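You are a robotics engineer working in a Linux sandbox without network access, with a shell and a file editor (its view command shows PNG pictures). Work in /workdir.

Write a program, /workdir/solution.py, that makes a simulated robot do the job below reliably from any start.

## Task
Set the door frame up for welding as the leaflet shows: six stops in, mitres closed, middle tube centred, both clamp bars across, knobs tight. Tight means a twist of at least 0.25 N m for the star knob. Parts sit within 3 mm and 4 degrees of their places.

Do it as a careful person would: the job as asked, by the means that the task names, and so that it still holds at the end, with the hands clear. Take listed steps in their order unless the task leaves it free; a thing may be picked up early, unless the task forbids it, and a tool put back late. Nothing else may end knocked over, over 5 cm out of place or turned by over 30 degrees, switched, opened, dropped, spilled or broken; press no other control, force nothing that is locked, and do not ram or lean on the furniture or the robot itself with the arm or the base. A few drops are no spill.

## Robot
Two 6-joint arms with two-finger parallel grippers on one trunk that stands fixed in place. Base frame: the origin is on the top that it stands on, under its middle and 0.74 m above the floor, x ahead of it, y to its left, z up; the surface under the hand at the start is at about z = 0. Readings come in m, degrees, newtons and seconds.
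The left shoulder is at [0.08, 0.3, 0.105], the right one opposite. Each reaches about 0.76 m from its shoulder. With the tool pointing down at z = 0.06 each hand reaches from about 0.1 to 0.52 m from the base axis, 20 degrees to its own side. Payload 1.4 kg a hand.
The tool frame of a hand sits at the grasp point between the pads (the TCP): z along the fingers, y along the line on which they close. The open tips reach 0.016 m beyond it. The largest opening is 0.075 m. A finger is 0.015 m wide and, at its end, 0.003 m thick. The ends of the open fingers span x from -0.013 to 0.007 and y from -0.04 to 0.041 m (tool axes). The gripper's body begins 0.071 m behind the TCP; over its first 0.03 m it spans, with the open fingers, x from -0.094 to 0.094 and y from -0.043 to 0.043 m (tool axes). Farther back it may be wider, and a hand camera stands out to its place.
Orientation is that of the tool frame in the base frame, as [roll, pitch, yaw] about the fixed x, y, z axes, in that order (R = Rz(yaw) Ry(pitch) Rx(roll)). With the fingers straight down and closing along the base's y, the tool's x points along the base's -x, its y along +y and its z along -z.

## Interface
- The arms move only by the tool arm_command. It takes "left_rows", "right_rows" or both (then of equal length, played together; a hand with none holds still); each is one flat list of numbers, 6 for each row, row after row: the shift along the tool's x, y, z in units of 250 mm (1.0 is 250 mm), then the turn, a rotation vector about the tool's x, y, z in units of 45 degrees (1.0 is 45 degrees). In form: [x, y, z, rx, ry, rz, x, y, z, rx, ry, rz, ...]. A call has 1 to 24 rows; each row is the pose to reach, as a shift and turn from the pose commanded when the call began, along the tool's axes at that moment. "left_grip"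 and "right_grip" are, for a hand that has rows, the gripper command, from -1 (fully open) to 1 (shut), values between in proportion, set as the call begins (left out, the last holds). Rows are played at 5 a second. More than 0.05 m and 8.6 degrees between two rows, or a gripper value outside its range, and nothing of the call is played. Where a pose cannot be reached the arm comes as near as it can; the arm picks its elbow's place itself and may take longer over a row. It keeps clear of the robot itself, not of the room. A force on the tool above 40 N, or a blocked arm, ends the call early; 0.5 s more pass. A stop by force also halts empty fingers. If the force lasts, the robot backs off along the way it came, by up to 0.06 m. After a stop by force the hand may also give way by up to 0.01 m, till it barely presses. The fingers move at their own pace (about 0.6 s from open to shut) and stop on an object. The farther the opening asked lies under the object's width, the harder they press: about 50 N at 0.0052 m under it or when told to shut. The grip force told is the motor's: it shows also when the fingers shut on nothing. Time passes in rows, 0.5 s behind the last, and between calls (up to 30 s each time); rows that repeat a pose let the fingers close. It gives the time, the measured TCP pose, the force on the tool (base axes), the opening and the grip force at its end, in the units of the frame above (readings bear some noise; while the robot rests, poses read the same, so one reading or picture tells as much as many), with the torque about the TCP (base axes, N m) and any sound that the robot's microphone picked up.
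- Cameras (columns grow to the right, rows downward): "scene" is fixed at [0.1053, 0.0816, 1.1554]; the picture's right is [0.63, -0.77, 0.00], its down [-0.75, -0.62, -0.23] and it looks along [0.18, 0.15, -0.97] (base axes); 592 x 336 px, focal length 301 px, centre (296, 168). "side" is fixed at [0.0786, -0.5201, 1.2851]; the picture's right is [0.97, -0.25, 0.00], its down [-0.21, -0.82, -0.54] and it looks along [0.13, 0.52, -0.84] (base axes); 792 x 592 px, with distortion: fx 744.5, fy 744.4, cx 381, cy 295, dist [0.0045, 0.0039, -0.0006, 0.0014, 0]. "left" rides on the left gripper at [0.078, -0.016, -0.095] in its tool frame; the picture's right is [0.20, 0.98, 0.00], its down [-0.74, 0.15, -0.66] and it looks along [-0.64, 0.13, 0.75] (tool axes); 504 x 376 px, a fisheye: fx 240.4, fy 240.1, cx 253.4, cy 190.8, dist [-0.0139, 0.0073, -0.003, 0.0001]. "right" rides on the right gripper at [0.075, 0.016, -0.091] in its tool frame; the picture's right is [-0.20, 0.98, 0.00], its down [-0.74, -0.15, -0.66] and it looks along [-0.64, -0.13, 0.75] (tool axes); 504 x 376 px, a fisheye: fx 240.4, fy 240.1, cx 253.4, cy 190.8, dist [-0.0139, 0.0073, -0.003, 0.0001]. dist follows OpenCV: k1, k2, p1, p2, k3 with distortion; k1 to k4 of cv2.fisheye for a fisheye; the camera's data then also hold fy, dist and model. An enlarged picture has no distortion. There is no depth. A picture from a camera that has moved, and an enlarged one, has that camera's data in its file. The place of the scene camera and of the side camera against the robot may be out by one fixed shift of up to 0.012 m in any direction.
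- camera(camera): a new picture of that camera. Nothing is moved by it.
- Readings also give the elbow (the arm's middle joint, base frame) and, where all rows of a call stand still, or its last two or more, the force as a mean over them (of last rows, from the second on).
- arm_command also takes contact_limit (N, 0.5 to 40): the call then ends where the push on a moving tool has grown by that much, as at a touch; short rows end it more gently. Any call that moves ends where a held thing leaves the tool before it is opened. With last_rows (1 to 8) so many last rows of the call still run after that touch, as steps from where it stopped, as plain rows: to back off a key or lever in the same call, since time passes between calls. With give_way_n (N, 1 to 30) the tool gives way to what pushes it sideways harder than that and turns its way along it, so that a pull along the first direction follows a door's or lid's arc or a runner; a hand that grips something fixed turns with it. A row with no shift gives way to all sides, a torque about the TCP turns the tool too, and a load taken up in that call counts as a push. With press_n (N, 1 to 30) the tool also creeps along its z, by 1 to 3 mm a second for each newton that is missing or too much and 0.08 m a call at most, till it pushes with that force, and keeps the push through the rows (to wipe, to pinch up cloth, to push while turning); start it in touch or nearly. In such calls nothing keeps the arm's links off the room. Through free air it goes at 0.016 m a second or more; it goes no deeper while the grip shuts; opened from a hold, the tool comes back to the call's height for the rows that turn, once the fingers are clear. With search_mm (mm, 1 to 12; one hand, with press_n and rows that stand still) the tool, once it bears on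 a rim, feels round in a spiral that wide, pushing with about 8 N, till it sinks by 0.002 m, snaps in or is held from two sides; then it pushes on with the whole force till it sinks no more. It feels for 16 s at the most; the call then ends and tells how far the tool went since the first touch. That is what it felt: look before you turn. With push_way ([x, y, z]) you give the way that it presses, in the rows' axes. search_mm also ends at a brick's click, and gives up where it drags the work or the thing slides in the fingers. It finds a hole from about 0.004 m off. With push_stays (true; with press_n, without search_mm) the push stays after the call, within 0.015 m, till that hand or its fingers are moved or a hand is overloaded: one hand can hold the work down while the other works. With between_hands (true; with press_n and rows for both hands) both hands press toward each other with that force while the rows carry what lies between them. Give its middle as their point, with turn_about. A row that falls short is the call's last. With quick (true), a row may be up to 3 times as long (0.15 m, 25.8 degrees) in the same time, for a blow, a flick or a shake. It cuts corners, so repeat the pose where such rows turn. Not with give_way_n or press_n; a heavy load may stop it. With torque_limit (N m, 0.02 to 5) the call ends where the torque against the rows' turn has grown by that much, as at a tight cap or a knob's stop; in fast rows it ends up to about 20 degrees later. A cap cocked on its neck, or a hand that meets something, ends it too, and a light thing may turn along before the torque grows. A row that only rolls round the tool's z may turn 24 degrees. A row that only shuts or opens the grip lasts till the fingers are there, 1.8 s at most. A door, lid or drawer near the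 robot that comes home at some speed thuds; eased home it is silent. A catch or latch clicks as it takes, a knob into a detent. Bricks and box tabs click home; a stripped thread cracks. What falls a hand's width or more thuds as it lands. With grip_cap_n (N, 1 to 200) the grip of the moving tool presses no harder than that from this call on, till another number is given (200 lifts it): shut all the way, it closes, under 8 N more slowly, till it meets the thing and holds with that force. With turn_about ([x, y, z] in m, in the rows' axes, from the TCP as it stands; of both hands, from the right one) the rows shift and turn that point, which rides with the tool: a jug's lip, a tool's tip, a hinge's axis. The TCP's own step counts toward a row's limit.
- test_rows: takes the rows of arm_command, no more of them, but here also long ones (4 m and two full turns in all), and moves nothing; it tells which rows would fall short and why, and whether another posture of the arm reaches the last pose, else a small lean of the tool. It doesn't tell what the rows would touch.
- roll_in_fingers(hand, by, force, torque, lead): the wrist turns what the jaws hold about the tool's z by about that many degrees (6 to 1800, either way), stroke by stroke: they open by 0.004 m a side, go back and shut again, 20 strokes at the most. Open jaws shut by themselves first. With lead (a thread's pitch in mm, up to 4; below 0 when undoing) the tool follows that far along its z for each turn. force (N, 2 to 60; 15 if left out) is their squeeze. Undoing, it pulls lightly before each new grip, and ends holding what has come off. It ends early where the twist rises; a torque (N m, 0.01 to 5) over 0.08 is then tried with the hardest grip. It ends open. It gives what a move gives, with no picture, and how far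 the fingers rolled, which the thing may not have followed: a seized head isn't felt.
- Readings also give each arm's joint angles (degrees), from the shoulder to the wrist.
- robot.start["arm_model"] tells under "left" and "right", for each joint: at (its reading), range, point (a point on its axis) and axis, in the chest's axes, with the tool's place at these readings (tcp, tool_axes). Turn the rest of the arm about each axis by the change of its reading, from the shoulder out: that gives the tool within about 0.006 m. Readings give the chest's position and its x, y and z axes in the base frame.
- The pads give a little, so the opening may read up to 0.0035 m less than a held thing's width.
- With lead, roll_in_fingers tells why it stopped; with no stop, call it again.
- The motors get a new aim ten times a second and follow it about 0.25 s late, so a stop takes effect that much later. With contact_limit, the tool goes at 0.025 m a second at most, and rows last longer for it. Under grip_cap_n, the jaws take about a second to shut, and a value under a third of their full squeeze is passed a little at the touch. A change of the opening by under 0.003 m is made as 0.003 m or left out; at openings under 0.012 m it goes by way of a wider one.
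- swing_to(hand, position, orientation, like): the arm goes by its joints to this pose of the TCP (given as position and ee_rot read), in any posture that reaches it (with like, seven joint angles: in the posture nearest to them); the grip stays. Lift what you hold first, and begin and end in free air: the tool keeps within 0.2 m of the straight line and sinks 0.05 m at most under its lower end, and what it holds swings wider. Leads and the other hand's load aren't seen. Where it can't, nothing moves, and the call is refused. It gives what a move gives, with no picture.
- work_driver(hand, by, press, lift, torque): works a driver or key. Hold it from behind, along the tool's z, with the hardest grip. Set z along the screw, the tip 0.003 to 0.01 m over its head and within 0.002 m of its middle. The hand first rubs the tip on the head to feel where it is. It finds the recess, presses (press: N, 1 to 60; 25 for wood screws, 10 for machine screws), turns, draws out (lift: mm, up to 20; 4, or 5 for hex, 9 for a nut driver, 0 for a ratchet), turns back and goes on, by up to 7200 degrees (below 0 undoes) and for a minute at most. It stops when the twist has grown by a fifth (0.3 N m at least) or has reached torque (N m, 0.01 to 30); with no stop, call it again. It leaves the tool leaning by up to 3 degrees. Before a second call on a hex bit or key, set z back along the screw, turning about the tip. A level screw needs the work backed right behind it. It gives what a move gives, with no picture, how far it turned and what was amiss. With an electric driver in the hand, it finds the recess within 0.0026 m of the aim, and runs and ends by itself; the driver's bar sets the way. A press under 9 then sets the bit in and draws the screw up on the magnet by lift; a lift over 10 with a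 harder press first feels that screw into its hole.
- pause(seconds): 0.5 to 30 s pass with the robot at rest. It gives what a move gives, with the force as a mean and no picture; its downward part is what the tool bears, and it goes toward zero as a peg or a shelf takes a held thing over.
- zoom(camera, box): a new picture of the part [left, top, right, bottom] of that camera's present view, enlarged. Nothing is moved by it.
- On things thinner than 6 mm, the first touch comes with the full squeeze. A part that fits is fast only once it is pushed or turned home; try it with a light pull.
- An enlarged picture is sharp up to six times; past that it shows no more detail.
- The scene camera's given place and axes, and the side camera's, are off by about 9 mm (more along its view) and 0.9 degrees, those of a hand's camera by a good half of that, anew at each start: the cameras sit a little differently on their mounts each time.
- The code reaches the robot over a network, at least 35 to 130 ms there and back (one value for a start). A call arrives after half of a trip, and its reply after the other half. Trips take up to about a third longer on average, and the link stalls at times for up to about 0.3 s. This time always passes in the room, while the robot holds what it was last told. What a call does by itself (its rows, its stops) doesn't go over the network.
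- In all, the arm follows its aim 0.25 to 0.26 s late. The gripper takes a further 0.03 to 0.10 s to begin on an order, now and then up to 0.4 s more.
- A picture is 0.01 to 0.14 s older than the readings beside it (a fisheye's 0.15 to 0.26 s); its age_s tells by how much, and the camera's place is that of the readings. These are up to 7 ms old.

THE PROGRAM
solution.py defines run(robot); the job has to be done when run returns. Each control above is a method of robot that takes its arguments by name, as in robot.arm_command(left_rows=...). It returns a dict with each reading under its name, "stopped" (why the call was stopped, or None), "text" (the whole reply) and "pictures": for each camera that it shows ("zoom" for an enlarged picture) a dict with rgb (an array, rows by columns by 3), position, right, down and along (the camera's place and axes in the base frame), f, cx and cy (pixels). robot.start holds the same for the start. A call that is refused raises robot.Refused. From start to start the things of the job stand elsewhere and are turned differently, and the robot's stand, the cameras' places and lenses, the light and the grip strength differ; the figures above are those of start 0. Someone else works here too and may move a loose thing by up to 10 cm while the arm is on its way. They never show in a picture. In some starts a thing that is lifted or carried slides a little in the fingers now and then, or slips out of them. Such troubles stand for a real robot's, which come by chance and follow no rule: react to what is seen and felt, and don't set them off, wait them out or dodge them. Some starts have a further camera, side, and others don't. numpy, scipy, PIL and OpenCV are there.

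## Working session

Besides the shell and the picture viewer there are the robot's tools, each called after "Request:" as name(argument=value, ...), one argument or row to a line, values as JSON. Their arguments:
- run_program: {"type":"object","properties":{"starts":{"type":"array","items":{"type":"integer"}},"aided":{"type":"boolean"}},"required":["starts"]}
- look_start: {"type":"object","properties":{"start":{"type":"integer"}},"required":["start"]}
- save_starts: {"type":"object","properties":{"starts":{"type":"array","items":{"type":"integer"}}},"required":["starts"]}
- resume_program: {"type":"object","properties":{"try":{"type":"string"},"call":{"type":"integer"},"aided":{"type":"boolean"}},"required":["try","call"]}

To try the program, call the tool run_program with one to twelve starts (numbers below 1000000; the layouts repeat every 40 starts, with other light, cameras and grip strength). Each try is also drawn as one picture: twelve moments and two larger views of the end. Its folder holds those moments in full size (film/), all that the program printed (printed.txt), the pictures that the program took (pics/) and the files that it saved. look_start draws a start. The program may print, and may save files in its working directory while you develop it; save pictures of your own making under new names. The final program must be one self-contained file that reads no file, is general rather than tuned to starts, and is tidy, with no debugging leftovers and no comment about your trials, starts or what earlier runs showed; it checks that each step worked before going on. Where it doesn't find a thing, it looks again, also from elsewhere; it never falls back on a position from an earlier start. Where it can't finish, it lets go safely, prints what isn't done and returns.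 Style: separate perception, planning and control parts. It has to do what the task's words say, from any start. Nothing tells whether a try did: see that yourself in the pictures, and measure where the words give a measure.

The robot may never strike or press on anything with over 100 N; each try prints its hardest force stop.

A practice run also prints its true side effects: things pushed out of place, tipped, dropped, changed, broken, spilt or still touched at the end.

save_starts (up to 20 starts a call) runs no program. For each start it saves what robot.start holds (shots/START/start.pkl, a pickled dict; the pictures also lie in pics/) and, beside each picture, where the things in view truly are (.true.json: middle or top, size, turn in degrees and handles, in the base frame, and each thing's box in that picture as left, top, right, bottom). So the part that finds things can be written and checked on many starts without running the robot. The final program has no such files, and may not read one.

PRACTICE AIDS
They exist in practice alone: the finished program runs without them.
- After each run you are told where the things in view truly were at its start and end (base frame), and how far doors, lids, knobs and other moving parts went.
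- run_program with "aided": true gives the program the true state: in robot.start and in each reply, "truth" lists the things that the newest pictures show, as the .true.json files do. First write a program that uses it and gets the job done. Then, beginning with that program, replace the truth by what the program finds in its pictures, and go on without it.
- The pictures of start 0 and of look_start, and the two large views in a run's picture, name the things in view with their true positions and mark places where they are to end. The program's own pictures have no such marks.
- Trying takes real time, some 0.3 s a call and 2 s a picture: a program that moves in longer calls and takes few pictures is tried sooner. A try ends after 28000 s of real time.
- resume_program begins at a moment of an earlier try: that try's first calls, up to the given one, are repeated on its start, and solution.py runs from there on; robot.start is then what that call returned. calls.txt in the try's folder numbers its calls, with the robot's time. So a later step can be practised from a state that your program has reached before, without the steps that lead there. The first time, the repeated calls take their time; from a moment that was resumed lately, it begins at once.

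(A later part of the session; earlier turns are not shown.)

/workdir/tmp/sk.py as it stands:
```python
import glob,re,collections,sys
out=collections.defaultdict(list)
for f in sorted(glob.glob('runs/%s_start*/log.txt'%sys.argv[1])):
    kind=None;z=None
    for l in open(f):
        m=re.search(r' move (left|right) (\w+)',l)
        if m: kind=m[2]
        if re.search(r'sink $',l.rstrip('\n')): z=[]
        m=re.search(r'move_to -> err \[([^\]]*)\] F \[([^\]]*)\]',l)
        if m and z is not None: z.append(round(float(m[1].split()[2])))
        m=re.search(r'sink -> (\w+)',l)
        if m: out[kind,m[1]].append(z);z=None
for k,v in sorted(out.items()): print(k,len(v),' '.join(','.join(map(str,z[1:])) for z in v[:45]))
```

Request:
run_program(
  starts=[4,31,1,3,28,35,2,11,12,13,15,16],
  aided=true,
)

```text
start 4: the program ran to its end; ended at 786 s after 528 calls; force stops 0; side effects: none; picture: runs/030_start4/film.png
truly, at the start (base frame, m): round stop middle [0.172, -0.084, 0.021], turned 127.0 degrees; round stop middle [0.213, -0.029, 0.021], turned 98.0 degrees; round stop middle [0.12, -0.076, 0.021], turned -158.0 degrees; round stop middle [0.12, 0.101, 0.021], turned -88.0 degrees; round stop middle [0.191, 0.201, 0.021], turned 158.0 degrees; round stop middle [0.502, -0.127, 0.021], turned -100.0 degrees; long frame tube middle [0.448, 0.577, 0.01], turned 86.0 degrees; long frame tube middle [0.39, 0.56, 0.01], turned -90.0 degrees; short frame tube middle [0.336, 0.529, 0.01], turned -87.0 degrees; short frame tube middle [0.103, 0.508, 0.01], turned -105.0 degrees; middle tube middle [0.311, 0.703, 0.01], turned 170.0 degrees; clamp bar middle [0.588, -0.078, 0.006], turned 17.0 degrees; clamp bar middle [0.464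, -0.054, 0.006], turned -88.0 degrees; star knob middle [0.332, -0.126, 0.015], turned -35.0 degrees; star knob middle [0.415, 0.02, 0.015], turned -38.0 degrees; door frame leaflet middle [0.615, 0.29, 0.133], turned -100.0 degrees
truly, at the end (base frame, m): round stop middle [0.275, 0.175, 0.03], turned -68.0 degrees; round stop middle [0.275, 0.325, 0.03], turned 53.0 degrees; round stop middle [0.425, 0.325, 0.03], turned -54.0 degrees; round stop middle [0.425, 0.175, 0.03], turned -13.0 degrees; round stop middle [0.102, 0.176, 0.012], turned 106.0 degrees; round stop middle [0.325, 0.125, 0.03], turned -53.0 degrees; long frame tube middle [0.448, 0.577, 0.01], turned 86.0 degrees; long frame tube middle [0.39, 0.56, 0.01], turned -90.0 degrees; short frame tube middle [0.336, 0.529, 0.01], turned -87.0 degrees; short frame tube middle [0.103, 0.508, 0.01], turned -105.0 degrees; middle tube middle [0.311, 0.703, 0.01], turned 170.0 degrees; clamp bar middle [0.588, -0.078, 0.006], turned 17.0 degrees; clamp bar middle [0.464, -0.054, 0.006], turned -88.0 degrees; star knob middle [0.332, -0.126, 0.015], turned -35.0 degrees; star knob middle [0.415, 0.02, 0.015], turned -38.0 degrees
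Looking again: a stop is not where it was seen.
Looking again: the arm falls short of a place.
Looking again: the arm falls short of a place.
Looking again: the arm falls short of a place.
Looking again: the arm falls short of a place.
Looking again: the arm falls short of a place.
Looking again: the arm falls short of a place.
Looking again: the arm falls short of a place.
Looking again: the arm falls short of a place.
Not done: no stop at A3; no long tube at row 4; no long tube at row 1; no short tube at column A; no short tube at column F; no middle tube at the middle; no clamp bar at the left stud; no clamp bar at the right stud; no star knob at the left stud; no star knob at the right stud.

start 31: the program ran to its end; ended at 1135 s after 940 calls; force stops 0; side effects: none; picture: runs/030_start31/film.png
truly, at the start (base frame, m): round stop middle [0.163, 0.026, 0.021], turned 130.0 degrees; round stop middle [0.204, 0.194, 0.021], turned 46.0 degrees; round stop middle [0.114, 0.144, 0.021], turned -125.0 degrees; round stop middle [0.189, -0.166, 0.021], turned 104.0 degrees; round stop middle [0.238, -0.137, 0.021], turned -87.0 degrees; round stop middle [0.451, -0.035, 0.021], turned 157.0 degrees; long frame tube middle [0.478, 0.662, 0.01], turned -109.0 degrees; long frame tube middle [0.38, 0.562, 0.01], turned -85.0 degrees; short frame tube middle [0.317, 0.548, 0.01], turned -97.0 degrees; short frame tube middle [0.108, 0.474, 0.01], turned 122.0 degrees; middle tube middle [0.187, 0.282, 0.01], turned -35.0 degrees; clamp bar middle [0.594, 0.017, 0.006], turned -151.0 degrees; clamp bar middle [0.518, 0.164, 0.006], turned 8.0 degrees; star knob middle [0.379, -0.027, 0.015], turned 91.0 degrees; star knob middle [0.464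, -0.149, 0.015], turned -154.0 degrees; door frame leaflet middle [0.672, 0.325, 0.133], turned -89.0 degrees
truly, at the end (base frame, m): round stop middle [0.425, 0.175, 0.03], turned 160.0 degrees; round stop middle [0.275, 0.325, 0.03], turned 0.0 degrees; round stop middle [0.325, 0.125, 0.03], turned -5.0 degrees; round stop middle [0.425, 0.325, 0.03], turned 30.0 degrees; round stop middle [0.275, 0.175, 0.03], turned 94.0 degrees; round stop middle [0.375, 0.375, 0.03], turned 53.0 degrees; long frame tube middle [0.297, 0.25, 0.034], turned -90.0 degrees; long frame tube middle [0.403, 0.25, 0.034], turned 90.0 degrees; short frame tube middle [0.35, 0.351, 0.034], turned 180.0 degrees; short frame tube middle [0.351, 0.147, 0.034], turned 0.0 degrees; middle tube middle [0.187, 0.282, 0.01], turned -35.0 degrees; clamp bar middle [0.594, 0.017, 0.006], turned -151.0 degrees; clamp bar middle [0.518, 0.164, 0.006], turned 8.0 degrees; star knob middle [0.379, -0.027, 0.015], turned 91.0 degrees; star knob middle [0.464, -0.149, 0.015], turned -154.0 degrees
Looking again: the arm falls short of a place.
Looking again: the arm falls short of a place.
Looking again: the arm falls short of a place.
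Looking again: the arm falls short of a place.
Looking again: the arm falls short of a place.
Looking again: the arm falls short of a place.
Looking again: the arm falls short of a place.
Looking again: the arm falls short of a place.
Not done: no middle tube at the middle; no clamp bar at the left stud; no clamp bar at the right stud; no star knob at the left stud; no star knob at the right stud.

start 1: the program ran to its end; ended at 2229 s after 1490 calls; force stops 0; side effects: none; picture: runs/030_start1/film.png
truly, at the start (base frame, m): round stop middle [0.183, -0.385, 0.021], turned 55.0 degrees; round stop middle [0.177, -0.251, 0.021], turned 174.0 degrees; round stop middle [0.19, -0.206, 0.021], turned -176.0 degrees; round stop middle [0.316, -0.148, 0.012], turned 1.0 degrees; round stop middle [0.182, 0.116, 0.021], turned -107.0 degrees; round stop middle [0.376, -0.376, 0.021], turned 94.0 degrees; long frame tube middle [0.467, 0.415, 0.01], turned 74.0 degrees; long frame tube middle [0.392, 0.377, 0.01], turned -88.0 degrees; short frame tube middle [0.33, 0.32, 0.01], turned -90.0 degrees; short frame tube middle [0.156, 0.213, 0.01], turned 56.0 degrees; middle tube middle [0.227, 0.479, 0.01], turned -97.0 degrees; clamp bar middle [0.454, -0.161, 0.006], turned 116.0 degrees; clamp bar middle [0.43, -0.257, 0.006], turned -107.0 degrees; star knob middle [0.518, -0.343, 0.015], turned -55.0 degrees; star knob middle [0.446, -0.348, 0.015], turned -135.0 degrees; door frame leaflet middle [0.67, 0.0, 0.133], turned -90.0 degrees
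truly, at the end (base frame, m): round stop middle [0.375, 0.175, 0.03], turned 59.0 degrees; round stop middle [0.425, -0.025, 0.03], turned -7.0 degrees; round stop middle [0.325, -0.075, 0.03], turned 93.0 degrees; round stop middle [0.425, 0.125, 0.03], turned 147.0 degrees; round stop middle [0.275, -0.025, 0.03], turned -108.0 degrees; round stop middle [0.275, 0.125, 0.03], turned -133.0 degrees; long frame tube middle [0.403, 0.05, 0.034], turned 90.0 degrees; long frame tube middle [0.297, 0.05, 0.034], turned -90.0 degrees; short frame tube middle [0.35, 0.152, 0.034], turned -179.0 degrees; short frame tube middle [0.35, -0.053, 0.034], turned 0.0 degrees; middle tube middle [0.35, 0.051, 0.034], turned -180.0 degrees; clamp bar middle [0.35, 0.0, 0.05], turned 89.0 degrees; clamp bar middle [0.349, 0.1, 0.05], turned -90.0 degrees; star knob middle [0.35, 0.1, 0.07], turned 119.0 degrees; star knob middle [0.35, 0.0, 0.07], turned 162.0 degrees
Looking again: a stop is not where it was seen.
The door frame is set up.

start 3: the program ran to its end; ended at 2715 s after 1917 calls; force stops 0; side effects: none; picture: runs/030_start3/film.png
truly, at the start (base frame, m): round stop middle [0.474, -0.397, 0.021], turned -45.0 degrees; round stop middle [0.407, -0.573, 0.021], turned -84.0 degrees; round stop middle [0.124, -0.399, 0.021], turned 157.0 degrees; round stop middle [0.159, -0.155, 0.021], turned -177.0 degrees; round stop middle [0.21, -0.309, 0.021], turned 3.0 degrees; round stop middle [0.397, -0.406, 0.021], turned 174.0 degrees; long frame tube middle [0.557, 0.166, 0.01], turned -69.0 degrees; long frame tube middle [0.418, 0.15, 0.01], turned 70.0 degrees; short frame tube middle [0.321, 0.145, 0.01], turned -98.0 degrees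; short frame tube middle [0.151, 0.132, 0.01], turned -110.0 degrees; middle tube middle [0.24, 0.047, 0.01], turned -160.0 degrees; clamp bar middle [0.504, -0.253, 0.006], turned 157.0 degrees; clamp bar middle [0.564, -0.478, 0.006], turned 81.0 degrees; star knob middle [0.247, -0.57, 0.015], turned 25.0 degrees; star knob middle [0.458, -0.642, 0.015], turned 56.0 degrees
truly, at the end (base frame, m): round stop middle [0.325, -0.275, 0.03], turned 121.0 degrees; round stop middle [0.425, -0.075, 0.03], turned -137.0 degrees; round stop middle [0.375, -0.025, 0.03], turned 66.0 degrees; round stop middle [0.275, -0.225, 0.03], turned 79.0 degrees; round stop middle [0.425, -0.225, 0.03], turned 77.0 degrees; round stop middle [0.275, -0.075, 0.03], turned 129.0 degrees; long frame tube middle [0.403, -0.15, 0.034], turned 90.0 degrees; long frame tube middle [0.297, -0.15, 0.034], turned -90.0 degrees; short frame tube middle [0.35, -0.252, 0.034], turned 0.0 degrees; short frame tube middle [0.35, -0.048, 0.034], turned 180.0 degrees; middle tube middle [0.35, -0.149, 0.034], turned -180.0 degrees; clamp bar middle [0.35, -0.1, 0.05], turned 89.0 degrees; clamp bar middle [0.35, -0.2, 0.05], turned 90.0 degrees; star knob middle [0.35, -0.2, 0.07], turned -141.0 degrees; star knob middle [0.35, -0.1, 0.07], turned 134.0 degrees
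Looking again: stopped in row 11 (right hand): the held thing left the tool; the commanded pose is now the measured one.
Looking again: a short tube does not go into its place.
Looking again: stopped in row 7 (right hand): the held thing left the tool; the commanded pose is now the measured one.
The door frame is set up.

start 28: the program ran to its end; ended at 2045 s after 1317 calls; force stops 0; side effects: none; picture: runs/030_start28/film.png
truly, at the start (base frame, m): round stop middle [0.12, -0.482, 0.021], turned -79.0 degrees; round stop middle [0.234, -0.513, 0.021], turned 44.0 degrees; round stop middle [0.208, -0.291, 0.021], turned 55.0 degrees; round stop middle [0.053, -0.517, 0.021], turned -13.0 degrees; round stop middle [0.201, -0.371, 0.021], turned 162.0 degrees; round stop middle [0.267, -0.689, 0.021], turned 146.0 degrees; long frame tube middle [0.504, 0.117, 0.01], turned -98.0 degrees; long frame tube middle [0.402, 0.098, 0.01], turned -86.0 degrees; short frame tube middle [0.31, 0.028, 0.01], turned -68.0 degrees; short frame tube middle [0.147, -0.079, 0.01], turned -141.0 degrees; middle tube middle [0.254, 0.183, 0.01], turned 9.0 degrees; clamp bar middle [0.504, -0.447, 0.006], turned -14.0 degrees; clamp bar middle [0.559, -0.554, 0.006], turned -94.0 degrees; star knob middle [0.434, -0.538, 0.015], turned 156.0 degrees; star knob middle [0.638, -0.639, 0.015], turned 25.0 degrees
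truly, at the end (base frame, m): round stop middle [0.425, -0.175, 0.03], turned -80.0 degrees; round stop middle [0.275, -0.325, 0.03], turned 42.0 degrees; round stop middle [0.375, -0.125, 0.03], turned 115.0 degrees; round stop middle [0.425, -0.325, 0.03], turned -166.0 degrees; round stop middle [0.275, -0.175, 0.03], turned -124.0 degrees; round stop middle [0.325, -0.375, 0.03], turned 101.0 degrees; long frame tube middle [0.297, -0.251, 0.034], turned -90.0 degrees; long frame tube middle [0.403, -0.249, 0.034], turned 90.0 degrees; short frame tube middle [0.35, -0.352, 0.034], turned 0.0 degrees; short frame tube middle [0.35, -0.149, 0.034], turned -179.0 degrees; middle tube middle [0.35, -0.25, 0.034], turned -179.0 degrees; clamp bar middle [0.351, -0.2, 0.05], turned -90.0 degrees; clamp bar middle [0.349, -0.3, 0.05], turned -90.0 degrees; star knob middle [0.35, -0.2, 0.07], turned -33.0 degrees; star knob middle [0.35, -0.3, 0.07], turned 78.0 degrees
The door frame is set up.

start 35: the program ran to its end; ended at 2424 s after 1661 calls; force stops 0; side effects: none; picture: runs/030_start35/film.png
truly, at the start (base frame, m): round stop middle [0.175, -0.125, 0.021], turned -95.0 degrees; round stop middle [0.233, -0.539, 0.021], turned -23.0 degrees; round stop middle [0.159, -0.194, 0.021], turned 88.0 degrees; round stop middle [0.121, -0.472, 0.021], turned 65.0 degrees; round stop middle [0.506, -0.235, 0.012], turned -88.0 degrees; round stop middle [0.29, -0.333, 0.021], turned -33.0 degrees; long frame tube middle [0.502, 0.182, 0.01], turned -134.0 degrees; long frame tube middle [0.39, 0.16, 0.01], turned -90.0 degrees; short frame tube middle [0.31, 0.102, 0.01], turned -68.0 degrees; short frame tube middle [0.15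, -0.008, 0.01], turned 26.0 degrees; middle tube middle [0.325, 0.277, 0.01], turned -105.0 degrees; clamp bar middle [0.485, -0.439, 0.006], turned -102.0 degrees; clamp bar middle [0.492, -0.124, 0.006], turned -178.0 degrees; star knob middle [0.538, -0.618, 0.015], turned -145.0 degrees; star knob middle [0.498, -0.292, 0.015], turned -12.0 degrees; door frame leaflet middle [0.659, -0.145, 0.133], turned -83.0 degrees
truly, at the end (base frame, m): round stop middle [0.375, -0.025, 0.03], turned -90.0 degrees; round stop middle [0.325, -0.275, 0.03], turned -68.0 degrees; round stop middle [0.275, -0.075, 0.03], turned 89.0 degrees; round stop middle [0.425, -0.225, 0.03], turned -40.0 degrees; round stop middle [0.425, -0.075, 0.03], turned 154.0 degrees; round stop middle [0.275, -0.225, 0.03], turned -78.0 degrees; long frame tube middle [0.403, -0.15, 0.034], turned 90.0 degrees; long frame tube middle [0.297, -0.15, 0.034], turned -90.0 degrees; short frame tube middle [0.349, -0.047, 0.034], turned -179.0 degrees; short frame tube middle [0.349, -0.252, 0.034], turned 0.0 degrees; middle tube middle [0.351, -0.15, 0.034], turned 0.0 degrees; clamp bar middle [0.35, -0.1, 0.05], turned -90.0 degrees; clamp bar middle [0.35, -0.2, 0.05], turned -90.0 degrees; star knob middle [0.35, -0.1, 0.07], turned -90.0 degrees; star knob middle [0.35, -0.2, 0.07], turned -82.0 degrees
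Looking again: a stop is not where it was seen.
Looking again: stopped in row 6 (left hand): the held thing left the tool; the commanded pose is now the measured one.
Looking again: stopped in row 7 (right hand): the held thing left the tool; the commanded pose is now the measured one.
Looking again: the arm falls short of a place.
Looking again: the arm falls short of a place.
Looking again: the arm falls short of a place.
The door frame is set up.

start 2: the program ran to its end; ended at 2393 s after 1613 calls; force stops 0; side effects: none; picture: runs/030_start2/film.png
truly, at the start (base frame, m): round stop middle [0.218, -0.355, 0.021], turned 75.0 degrees; round stop middle [0.206, -0.288, 0.021], turned -35.0 degrees; round stop middle [0.088, -0.116, 0.021], turned -110.0 degrees; round stop middle [0.188, 0.065, 0.021], turned -74.0 degrees; round stop middle [0.154, 0.007, 0.021], turned 120.0 degrees; round stop middle [0.293, -0.423, 0.021], turned -80.0 degrees; long frame tube middle [0.45, 0.332, 0.01], turned 102.0 degrees; long frame tube middle [0.379, 0.3, 0.01], turned -89.0 degrees; short frame tube middle [0.258, 0.228, 0.01], turned -150.0 degrees; short frame tube middle [0.211, 0.502, 0.01], turned 26.0 degrees; middle tube middle [0.178, 0.333, 0.01], turned -48.0 degrees; clamp bar middle [0.586, -0.292, 0.006], turned 44.0 degrees; clamp bar middle [0.456, -0.247, 0.006], turned 21.0 degrees; star knob middle [0.489, -0.456, 0.015], turned -61.0 degrees; star knob middle [0.464, -0.347, 0.015], turned 171.0 degrees; door frame leaflet middle [0.67, 0.034, 0.133], turned -87.0 degrees
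truly, at the end (base frame, m): round stop middle [0.425, -0.075, 0.03], turned -44.0 degrees; round stop middle [0.325, -0.125, 0.03], turned 11.0 degrees; round stop middle [0.375, 0.125, 0.03], turned -95.0 degrees; round stop middle [0.275, 0.075, 0.03], turned -76.0 degrees; round stop middle [0.275, -0.075, 0.03], turned 76.0 degrees; round stop middle [0.425, 0.075, 0.03], turned 161.0 degrees; long frame tube middle [0.403, 0.001, 0.034], turned 90.0 degrees; long frame tube middle [0.297, 0.0, 0.034], turned -90.0 degrees; short frame tube middle [0.349, 0.103, 0.034], turned 180.0 degrees; short frame tube middle [0.35, -0.102, 0.034], turned -1.0 degrees; middle tube middle [0.35, 0.0, 0.034], turned 0.0 degrees; clamp bar middle [0.35, 0.05, 0.05], turned 90.0 degrees; clamp bar middle [0.35, -0.05, 0.05], turned -90.0 degrees; star knob middle [0.35, 0.05, 0.07], turned 135.0 degrees; star knob middle [0.35, -0.05, 0.07], turned 140.0 degrees
Looking again: the arm falls short of a place.
Looking again: the arm falls short of a place.
The door frame is set up.

start 11: the program ran to its end; ended at 2177 s after 1474 calls; force stops 0; side effects: none; picture: runs/030_start11/film.png
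truly, at the start (base frame, m): round stop middle [0.11, 0.108, 0.021], turned -25.0 degrees; round stop middle [0.233, -0.044, 0.021], turned -121.0 degrees; round stop middle [0.188, -0.215, 0.021], turned 81.0 degrees; round stop middle [0.07, -0.064, 0.021], turned -152.0 degrees; round stop middle [0.146, 0.242, 0.021], turned -34.0 degrees; round stop middle [0.258, -0.275, 0.021], turned 111.0 degrees; long frame tube middle [0.471, 0.478, 0.01], turned -72.0 degrees; long frame tube middle [0.377, 0.482, 0.01], turned -93.0 degrees; short frame tube middle [0.329, 0.41, 0.01], turned -92.0 degrees; short frame tube middle [0.172, 0.433, 0.01], turned 119.0 degrees; middle tube middle [0.181, 0.567, 0.01], turned -52.0 degrees; clamp bar middle [0.451, -0.195, 0.006], turned 37.0 degrees; clamp bar middle [0.611, -0.19, 0.006], turned -124.0 degrees; star knob middle [0.234, -0.159, 0.015], turned -145.0 degrees; star knob middle [0.496, 0.01, 0.015], turned -148.0 degrees; door frame leaflet middle [0.662, 0.12, 0.133], turned -89.0 degrees
truly, at the end (base frame, m): round stop middle [0.425, 0.075, 0.03], turned 110.0 degrees; round stop middle [0.275, 0.225, 0.03], turned -169.0 degrees; round stop middle [0.325, 0.025, 0.03], turned 36.0 degrees; round stop middle [0.425, 0.225, 0.03], turned -107.0 degrees; round stop middle [0.375, 0.275, 0.03], turned -5.0 degrees; round stop middle [0.275, 0.075, 0.03], turned -128.0 degrees; long frame tube middle [0.297, 0.15, 0.034], turned -90.0 degrees; long frame tube middle [0.403, 0.15, 0.034], turned 90.0 degrees; short frame tube middle [0.35, 0.048, 0.034], turned 0.0 degrees; short frame tube middle [0.35, 0.252, 0.034], turned 180.0 degrees; middle tube middle [0.351, 0.149, 0.034], turned -179.0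 degrees; clamp bar middle [0.35, 0.1, 0.05], turned 90.0 degrees; clamp bar middle [0.351, 0.2, 0.05], turned -90.0 degrees; star knob middle [0.35, 0.1, 0.07], turned 53.0 degrees; star knob middle [0.35, 0.2, 0.07], turned 9.0 degrees
Looking again: a clamp bar is not where it was seen.
Looking again: stopped in row 9 (left hand): the held thing left the tool; the commanded pose is now the measured one.
The door frame is set up.

start 12: the program ran to its end; ended at 2360 s after 1607 calls; force stops 0; side effects: none; picture: runs/030_start12/film.png
truly, at the start (base frame, m): round stop middle [0.297, -0.251, 0.021], turned 163.0 degrees; round stop middle [0.18, -0.129, 0.021], turned 132.0 degrees; round stop middle [0.214, 0.008, 0.021], turned 92.0 degrees; round stop middle [0.134, -0.192, 0.012], turned -62.0 degrees; round stop middle [0.195, -0.262, 0.021], turned -92.0 degrees; round stop middle [0.143, -0.373, 0.021], turned 157.0 degrees; long frame tube middle [0.516, 0.24, 0.01], turned 82.0 degrees; long frame tube middle [0.43, 0.263, 0.01], turned -104.0 degrees; short frame tube middle [0.32, 0.207, 0.01], turned -78.0 degrees; short frame tube middle [0.198, 0.215, 0.01], turned -27.0 degrees; middle tube middle [0.178, -0.065, 0.01], turned 162.0 degrees; clamp bar middle [0.518, -0.272, 0.006], turned -98.0 degrees; clamp bar middle [0.486, -0.368, 0.006], turned 138.0 degrees; star knob middle [0.263, -0.434, 0.015], turned -61.0 degrees; star knob middle [0.5, -0.202, 0.015], turned 46.0 degrees; door frame leaflet middle [0.666, 0.01, 0.133], turned -88.0 degrees
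truly, at the end (base frame, m): round stop middle [0.425, -0.125, 0.03], turned -123.0 degrees; round stop middle [0.275, -0.125, 0.03], turned 131.0 degrees; round stop middle [0.275, 0.025, 0.03], turned 47.0 degrees; round stop middle [0.375, 0.075, 0.03], turned 133.0 degrees; round stop middle [0.325, -0.175, 0.03], turned -61.0 degrees; round stop middle [0.425, 0.025, 0.03], turned 172.0 degrees; long frame tube middle [0.403, -0.05, 0.034], turned 90.0 degrees; long frame tube middle [0.297, -0.05, 0.034], turned -90.0 degrees; short frame tube middle [0.35, 0.052, 0.034], turned -179.0 degrees; short frame tube middle [0.351, -0.153, 0.034], turned 1.0 degrees; middle tube middle [0.349, -0.05, 0.034], turned -1.0 degrees; clamp bar middle [0.35, 0.0, 0.05], turned -90.0 degrees; clamp bar middle [0.35, -0.1, 0.05], turned 90.0 degrees; star knob middle [0.35, 0.0, 0.07], turned -125.0 degrees; star knob middle [0.35, -0.1, 0.07], turned 23.0 degrees
Looking again: stopped in row 6 (left hand): the held thing left the tool; the commanded pose is now the measured one.
Looking again: the arm falls short of a place.
The door frame is set up.

start 13: the program ran to its end; ended at 2895 s after 1909 calls; force stops 0; side effects: none; picture: runs/030_start13/film.png
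truly, at the start (base frame, m): round stop middle [0.184, 0.092, 0.021], turned 131.0 degrees; round stop middle [0.385, -0.043, 0.021], turned 132.0 degrees; round stop middle [0.236, -0.163, 0.012], turned 173.0 degrees; round stop middle [0.093, 0.074, 0.021], turned -45.0 degrees; round stop middle [0.339, -0.161, 0.021], turned 150.0 degrees; round stop middle [0.46, 0.027, 0.021], turned 120.0 degrees; long frame tube middle [0.527, 0.625, 0.01], turned -126.0 degrees; long frame tube middle [0.403, 0.57, 0.01], turned -97.0 degrees; short frame tube middle [0.298, 0.502, 0.01], turned -100.0 degrees; short frame tube middle [0.149, 0.466, 0.01], turned 168.0 degrees; middle tube middle [0.171, 0.644, 0.01], turned 122.0 degrees; clamp bar middle [0.57, -0.056, 0.006], turned -141.0 degrees; clamp bar middle [0.508, 0.201, 0.006], turned 176.0 degrees; star knob middle [0.471, -0.068, 0.015], turned 108.0 degrees; star knob middle [0.409, -0.26, 0.015], turned -124.0 degrees; door frame leaflet middle [0.646, 0.252, 0.133], turned -90.0 degrees
truly, at the end (base frame, m): round stop middle [0.375, 0.375, 0.03], turned -140.0 degrees; round stop middle [0.425, 0.175, 0.03], turned 133.0 degrees; round stop middle [0.325, 0.125, 0.03], turned -101.0 degrees; round stop middle [0.275, 0.175, 0.03], turned -30.0 degrees; round stop middle [0.425, 0.325, 0.03], turned 58.0 degrees; round stop middle [0.275, 0.325, 0.03], turned -59.0 degrees; long frame tube middle [0.297, 0.25, 0.034], turned -90.0 degrees; long frame tube middle [0.403, 0.249, 0.034], turned 90.0 degrees; short frame tube middle [0.35, 0.351, 0.034], turned -180.0 degrees; short frame tube middle [0.35, 0.148, 0.034], turned 0.0 degrees; middle tube middle [0.35, 0.25, 0.034], turned 0.0 degrees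; clamp bar middle [0.35, 0.2, 0.05], turned -90.0 degrees; clamp bar middle [0.349, 0.3, 0.05], turned 90.0 degrees; star knob middle [0.35, 0.2, 0.07], turned -142.0 degrees; star knob middle [0.35, 0.3, 0.07], turned -162.0 degrees
Looking again: stopped in row 6 (left hand): the held thing left the tool; the commanded pose is now the measured one.
Looking again: stopped in row 6 (left hand): the held thing left the tool; the commanded pose is now the measured one.
Looking again: a stop has slid too far in the fingers.
Looking again: stopped in row 7 (left hand): the held thing left the tool; the commanded pose is now the measured one.
The door frame is set up.

start 15: the program ran to its end; ended at 2708 s after 1847 calls; force stops 0; side effects: none; picture: runs/030_start15/film.png
truly, at the start (base frame, m): round stop middle [0.337, -0.156, 0.021], turned 75.0 degrees; round stop middle [0.111, -0.098, 0.021], turned 131.0 degrees; round stop middle [0.159, -0.183, 0.021], turned -38.0 degrees; round stop middle [0.23, -0.07, 0.021], turned -18.0 degrees; round stop middle [0.17, -0.37, 0.021], turned -96.0 degrees; round stop middle [0.469, -0.361, 0.021], turned -127.0 degrees; long frame tube middle [0.614, 0.285, 0.01], turned -9.0 degrees; long frame tube middle [0.409, 0.405, 0.01], turned -77.0 degrees; short frame tube middle [0.287, 0.266, 0.01], turned 163.0 degrees; short frame tube middle [0.317, 0.462, 0.01], turned 120.0 degrees; middle tube middle [0.177, 0.236, 0.01], turned -88.0 degrees; clamp bar middle [0.442, -0.166, 0.006], turned -96.0 degrees; clamp bar middle [0.444, -0.253, 0.006], turned -51.0 degrees; star knob middle [0.528, 0.05, 0.015], turned 179.0 degrees; star knob middle [0.411, -0.384, 0.015], turned 117.0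 degrees; door frame leaflet middle [0.674, 0.001, 0.133], turned -92.0 degrees
truly, at the end (base frame, m): round stop middle [0.325, -0.075, 0.03], turned 33.0 degrees; round stop middle [0.425, 0.125, 0.03], turned -4.0 degrees; round stop middle [0.425, -0.025, 0.03], turned 127.0 degrees; round stop middle [0.275, -0.025, 0.03], turned -14.0 degrees; round stop middle [0.375, 0.175, 0.03], turned -95.0 degrees; round stop middle [0.275, 0.125, 0.03], turned -35.0 degrees; long frame tube middle [0.403, 0.05, 0.034], turned 90.0 degrees; long frame tube middle [0.297, 0.051, 0.034], turned -90.0 degrees; short frame tube middle [0.351, 0.152, 0.034], turned 180.0 degrees; short frame tube middle [0.35, -0.052, 0.034], turned 0.0 degrees; middle tube middle [0.351, 0.05, 0.034], turned 0.0 degrees; clamp bar middle [0.349, 0.0, 0.05], turned -91.0 degrees; clamp bar middle [0.349, 0.1, 0.05], turned -90.0 degrees; star knob middle [0.35, 0.1, 0.07], turned -143.0 degrees; star knob middle [0.35, 0.0, 0.07], turned 82.0 degrees
The door frame is set up.

start 16: the program ran to its end; ended at 2313 s after 1564 calls; force stops 0; side effects: none; picture: runs/030_start16/film.png
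truly, at the start (base frame, m): round stop middle [0.136, -0.089, 0.021], turned 131.0 degrees; round stop middle [0.19, 0.092, 0.021], turned -80.0 degrees; round stop middle [0.207, -0.165, 0.021], turned -20.0 degrees; round stop middle [0.376, -0.072, 0.021], turned -2.0 degrees; round stop middle [0.158, -0.146, 0.021], turned -79.0 degrees; round stop middle [0.153, 0.008, 0.021], turned -112.0 degrees; long frame tube middle [0.475, 0.372, 0.01], turned 100.0 degrees; long frame tube middle [0.368, 0.502, 0.01], turned -89.0 degrees; short frame tube middle [0.302, 0.411, 0.01], turned -87.0 degrees; short frame tube middle [0.177, 0.445, 0.01], turned -82.0 degrees; middle tube middle [0.262, 0.548, 0.01], turned 43.0 degrees; clamp bar middle [0.514, 0.098, 0.006], turned 14.0 degrees; clamp bar middle [0.378, -0.215, 0.006], turned -20.0 degrees; star knob middle [0.475, -0.173, 0.015], turned 123.0 degrees; star knob middle [0.589, -0.138, 0.015], turned 155.0 degrees; door frame leaflet middle [0.667, 0.131, 0.133], turned -90.0 degrees
truly, at the end (base frame, m): round stop middle [0.275, 0.225, 0.03], turned -79.0 degrees; round stop middle [0.275, 0.075, 0.03], turned -79.0 degrees; round stop middle [0.425, 0.075, 0.03], turned 9.0 degrees; round stop middle [0.325, 0.025, 0.03], turned 73.0 degrees; round stop middle [0.375, 0.275, 0.03], turned -94.0 degrees; round stop middle [0.425, 0.225, 0.03], turned -143.0 degrees; long frame tube middle [0.403, 0.15, 0.034], turned 90.0 degrees; long frame tube middle [0.296, 0.15, 0.034], turned -90.0 degrees; short frame tube middle [0.35, 0.048, 0.034], turned 0.0 degrees; short frame tube middle [0.351, 0.252, 0.034], turned -179.0 degrees; middle tube middle [0.349, 0.15, 0.034], turned 2.0 degrees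; clamp bar middle [0.35, 0.2, 0.05], turned 90.0 degrees; clamp bar middle [0.35, 0.099, 0.05], turned 90.0 degrees; star knob middle [0.35, 0.2, 0.07], turned 21.0 degrees; star knob middle [0.35, 0.1, 0.07], turned 127.0 degrees
The door frame is set up.
```

```bash
cd /workdir; for s in 4 31 35 2 12; do echo "== $s"; grep -E "SHORT| move |camera_error" runs/030_start$s/log.txt | grep -B1 SHORT | grep -v "^--" | sed -E 's/ +/ /g' | cut -c1-260; done; grep -h camera_error runs/030*/log.txt; python3 tmp/sk.py 030
```

```text
== 4
 485 365 move left stop None at [ 94. 179. 12.] lean 35 gap 16 q [122. 6. 140. 60. 110. -33.] ==> left stop A3 at [367. 379. 30.] lean 55 gap 16 q [ -36. 15. 115. 57. 35. -101.]
 510 369 SHORT left hand out of reach, approached as far as the arm can row 12 (row 12: the arm would meet the robot's body; short by 0.014 m and 5.0 degrees)
 525 386 move left stop None at [ 94. 179. 12.] lean 35 gap 16 q [122. 6. 139. 61. 110. -33.] ==> left stop A3 at [367. 379. 30.] lean 55 gap 16 q [ -36. 15. 115. 57. 35. -101.]
 550 390 SHORT left hand out of reach, approached as far as the arm can row 11 (row 11: the arm would meet the robot's body; short by 0.014 m and 5.0 degrees)
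 564 407 move right stop None at [ 94. 179. 12.] lean 45 gap 16 q [ 97. 37. 82. 46. 131. 75.] ==> right stop None at [200. -80. 20.] lean 45 gap 16 q [ 18. -4. 150. 28. 42. 97.]
 580 411 SHORT right hand out of reach, approached as far as the arm can row 15 (row 15: the arm would meet the robot's body; short by 0.014 m and 3.0 degrees)
 595 428 move left stop None at [ 94. 179. 12.] lean 35 gap 16 q [122. 6. 139. 61. 110. -33.] ==> left stop A3 at [367. 379. 30.] lean 55 gap 16 q [ -36. 15. 115. 57. 35. -101.]
 622 434 SHORT left hand out of reach, approached as far as the arm can row 12 (row 12: the arm would meet the robot's body; short by 0.013 m and 4.0 degrees)
 637 451 move right stop None at [ 94. 179. 12.] lean 45 gap 16 q [ 97. 37. 82. 45. 130. 74.] ==> right stop None at [200. -80. 20.] lean 45 gap 16 q [ 18. -4. 150. 28. 42. 97.]
 652 455 SHORT right hand out of reach, approached as far as the arm can row 15 (row 15: the arm would meet the robot's body; short by 0.014 m and 3.0 degrees)
 667 472 move left stop None at [ 94. 179. 12.] lean 35 gap 16 q [121. 6. 139. 61. 110. -32.] ==> left stop A3 at [367. 379. 30.] lean 55 gap 16 q [ -36. 15. 115. 57. 35. -101.]
 697 478 SHORT left hand out of reach, approached as far as the arm can row 12 (row 12: the arm would meet the robot's body; short by 0.013 m and 4.0 degrees)
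 712 495 move right stop None at [ 94. 179. 12.] lean 45 gap 16 q [ 97. 37. 83. 45. 130. 74.] ==> right stop None at [200. -80. 20.] lean 45 gap 16 q [ 18. -4. 150. 28. 42. 97.]
 727 499 SHORT right hand out of reach, approached as far as the arm can row 15 (row 15: the arm would meet the robot's body; short by 0.014 m and 3.0 degrees)
 742 516 move left stop None at [ 94. 179. 12.] lean 35 gap 16 q [121. 6. 139. 61. 110. -32.] ==> left stop A3 at [367. 379. 30.] lean 55 gap 16 q [ -36. 15. 115. 57. 35. -101.]
 771 522 SHORT left hand out of reach, approached as far as the arm can row 12 (row 12: the arm would meet the robot's body; short by 0.012 m and 4.0 degrees)
== 31
 932 768 move left middle tube None at [195. 273. 10.] lean 10 gap 16 q [ 18. -2. 134. 59. 92. -11.] ==> left middle tube None at [500. 280. 10.] lean 10 gap 16 q [-12. 43. 72. 68. 79. 84.]
 946 774 SHORT left hand out of reach, approached as far as the arm can row 3 (row 3: the arm would meet the robot's body; short by 0.007 m and 0.0 degrees)
 958 791 move left middle tube None at [195. 273. 10.] lean 10 gap 16 q [ 18. -2. 134. 59. 92. -11.] ==> left middle tube None at [500. 280. 10.] lean 10 gap 16 q [-12. 43. 72. 68. 79. 84.]
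 972 797 SHORT left hand out of reach, approached as far as the arm can row 3 (row 3: the arm would meet the robot's body; short by 0.004 m and 1.0 degrees)
 983 814 move left middle tube None at [195. 273. 10.] lean 10 gap 16 q [ 18. -2. 134. 59. 92. -11.] ==> left middle tube None at [500. 280. 10.] lean 10 gap 16 q [-12. 43. 72. 68. 79. 84.]
 997 820 SHORT left hand out of reach, approached as far as the arm can row 3 (row 3: the arm would meet the robot's body; short by 0.011 m and 0.0 degrees)
 1008 837 move left middle tube None at [195. 273. 10.] lean 10 gap 16 q [ 18. -2. 134. 59. 92. -11.] ==> left middle tube None at [500. 280. 10.] lean 10 gap 16 q [-12. 43. 72. 68. 79. 84.]
 1022 843 SHORT left hand out of reach, approached as far as the arm can row 2 (row 2: the arm would meet the robot's body; short by 0.003 m and 0.0 degrees)
 1034 860 move left middle tube None at [195. 273. 10.] lean 10 gap 16 q [ 18. -2. 134. 59. 92. -11.] ==> left middle tube None at [500. 280. 10.] lean 10 gap 16 q [-12. 43. 72. 68. 79. 84.]
 1048 866 SHORT left hand out of reach, approached as far as the arm can row 3 (row 3: the arm would meet the robot's body; short by 0.009 m and 0.0 degrees)
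 1059 883 move left middle tube None at [195. 273. 10.] lean 10 gap 16 q [ 18. -2. 134. 59. 92. -11.] ==> left middle tube None at [500. 280. 10.] lean 10 gap 16 q [-12. 43. 72. 68. 79. 84.]
 1073 889 SHORT left hand out of reach, approached as far as the arm can row 4 (row 4: the arm would meet the robot's body; short by 0.011 m and 0.0 degrees)
 1084 906 move left middle tube None at [195. 273. 10.] lean 10 gap 16 q [ 18. -2. 134. 59. 92. -11.] ==> left middle tube None at [500. 280. 10.] lean 10 gap 16 q [-12. 43. 72. 68. 79. 84.]
 1098 912 SHORT left hand out of reach, approached as far as the arm can row 4 (row 4: the arm would meet the robot's body; short by 0.01 m and 0.0 degrees)
 1110 929 move left middle tube None at [195. 273. 10.] lean 10 gap 16 q [ 18. -2. 134. 59. 92. -11.] ==> left middle tube None at [500. 280. 10.] lean 10 gap 16 q [-12. 43. 72. 68. 79. 84.]
 1124 935 SHORT left hand out of reach, approached as far as the arm can row 4 (row 4: the arm would meet the robot's body; short by 0.011 m and 0.0 degrees)
== 35
 1489 1190 move right star knob None at [ 513. -295. 14.] lean 0 gap 16 q [ 6. 40. 73. 70. 89. -104.] ==> right star knob the right stud at [ 366. -201. 71.] lean 0 gap 16 q [ 26. 9. 104. 69. 89. -95.]
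 1848 1331 SHORT right hand out of reach, approached as far as the arm can row 1 (row 1: the arm can't take that pose from this posture; short by 0.0 m and 3.0 degrees)
 1954 1416 move right star knob None at [164. -83. 14.] lean 10 gap 16 q [ 65. -4. 130. 46. 90. 3.] ==> right star knob the left stud at [ 367. -101. 71.] lean 10 gap 16 q [ 34. 20. 89. 64. 85. -27.]
 2010 1441 SHORT right hand out of reach, approached as far as the arm can row 1 (row 1: the arm can't take that pose from this posture; short by 0.0 m and 3.0 degrees)
 2023 1459 move right star knob None at [ 368. -101. 75.] lean 10 gap 16 q [ 34. 20. 88. 65. 85. -28.] ==> right star knob the left stud at [ 367. -101. 71.] lean 10 gap 16 q [ 34. 20. 89. 64. 85. -27.]
 2097 1493 SHORT right hand out of reach, approached as far as the arm can row 1 (row 1: the arm can't take that pose from this posture; short by 0.0 m and 3.0 degrees)
== 2
 1386 1125 move right star knob None at [ 474. -352. 14.] lean 10 gap 16 q [ -5. 33. 82. 60. 81. -58.] ==> right star knob the right stud at [357. -57. 71.] lean 10 gap 16 q [ 41. 26. 80. 65. 86. -21.]
 1649 1232 SHORT right hand out of reach, approached as far as the arm can row 1 (row 1: the arm can't take that pose from this posture; short by 0.0 m and 3.0 degrees)
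 1662 1250 move right star knob None at [357. -57. 73.] lean 10 gap 16 q [ 41. 26. 80. 66. 86. -22.] ==> right star knob the right stud at [357. -57. 71.] lean 10 gap 16 q [ 41. 26. 80. 65. 86. -21.]
 1738 1281 SHORT right hand out of reach, approached as far as the arm can row 1 (row 1: the arm can't take that pose from this posture; short by 0.0 m and 3.0 degrees)
== 12
 606 461 move left long tube None at [453. 273. 10.] lean 10 gap 16 q [ 3. 33. 85. 69. 80. -112.] ==> left long tube row 1 at [304. -45. 34.] lean 10 gap 16 q [ 54. 34. 78. 63. 83. -37.]
 702 533 SHORT left hand out of reach, approached as far as the arm can row 1 (row 1: the arm can't take that pose from this posture; short by 0.0 m and 3.0 degrees)
   29   20   camera_error -> [12.41 12.09  0.  ]
   28   20   camera_error -> [  5.73 -12.86  -0.  ]
   29   20   camera_error -> [-6.07 11.59  0.  ]
   28   19   camera_error -> [ 4.95 12.25  0.  ]
   30   20   camera_error -> [-8.21  3.19 -0.  ]
   32   22   camera_error -> [-17.15   8.21  -0.  ]
   30   20   camera_error -> [16.8  -4.56 -0.  ]
   29   19   camera_error -> [-5.4  25.45 -0.  ]
   30   20   camera_error -> [13.79 -8.49  0.  ]
   26   19   camera_error -> [-7.55 -3.14  0.  ]
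   29   20   camera_error -> [35.3   4.24 -0.  ]
   26   19   camera_error -> [ 14.4  -45.75  -0.  ]
('clamp', 'False') 1 6
('clamp', 'True') 20 0,-1 0,0 -6,-1 -1,-1 1,0 0,2 0,-1 1,1 0,-2 -1,-1 0,2 2,1 -2,0 1,0 -1,1 1,1 0,0 1,1 0,0 -1,0
('long', 'True') 22 -2,-1 -1,0 -1,-1 0,-1 1,-1 -2,0 -2,0 -1,0 -1,-1 0,1 -4,-2 -1,1 -2,-2 -2,-1 -3,0 -3,0 -6,-1 -3,0 -1,3 -1,0 -7,-2 -7,-2
('middle', 'False') 9 5 5 5 6 2,15 5 5 6 -3,5
('middle', 'True') 10 -2,-1 -2,1 1,3 0,0 -4,-2 -1,0 2,0 0,0 0,1 -1,-1
('short', 'False') 31 -1,4 0,3,9 0,3,9 0,4 0,3,9 0,4 0,4 0,4 0,4 -1,4 1,4 -3,5 -2,4 -1,2,8 -1,4 0,4 0,3,10 1,3,9 2,2,9 0,5 0,3,9 -2,4 0,6 -1,5 1,6 -1,5 0,6 0,5 1,5 0,5 0,5
('short', 'True') 22 0,-1,0,0 0,-1,0,-1 -2,-2,-2,-1 0,0,0,-1 1,-1,0,0 0,0,0,0 1,1,0,3 0,0,1,0 -1,0,0,0 -1,-3,0,-2 -2,-2,-4,1 -1,0,0,1 0,0,-1,0 -4,3,-3,-1 0,0,-1,0 1,1,1,0 -1,-2,-2,-2 0,0,0,2 0,0,-1,0 -1,-1,-2,-1 -1,-2,0,0 0,-1,0,-1
('star', 'False') 2 7 6
('star', 'True') 20 3 3 5 1 3 3 2 1 2 1 3 3 3 3 1 2 3 3 3 3
('stop', 'False') 10 16 16 18 18 17 17 18 15 16 15
('stop', 'True') 71 6 5 5 4 5 4 5 4 5 4 4 4 6 4 5 5 5 4 4 4 4 4 4 3 4 5 6 5 4 4 4 4 4 4 4 4 5 5 4 5 5 5 4 4 4
```

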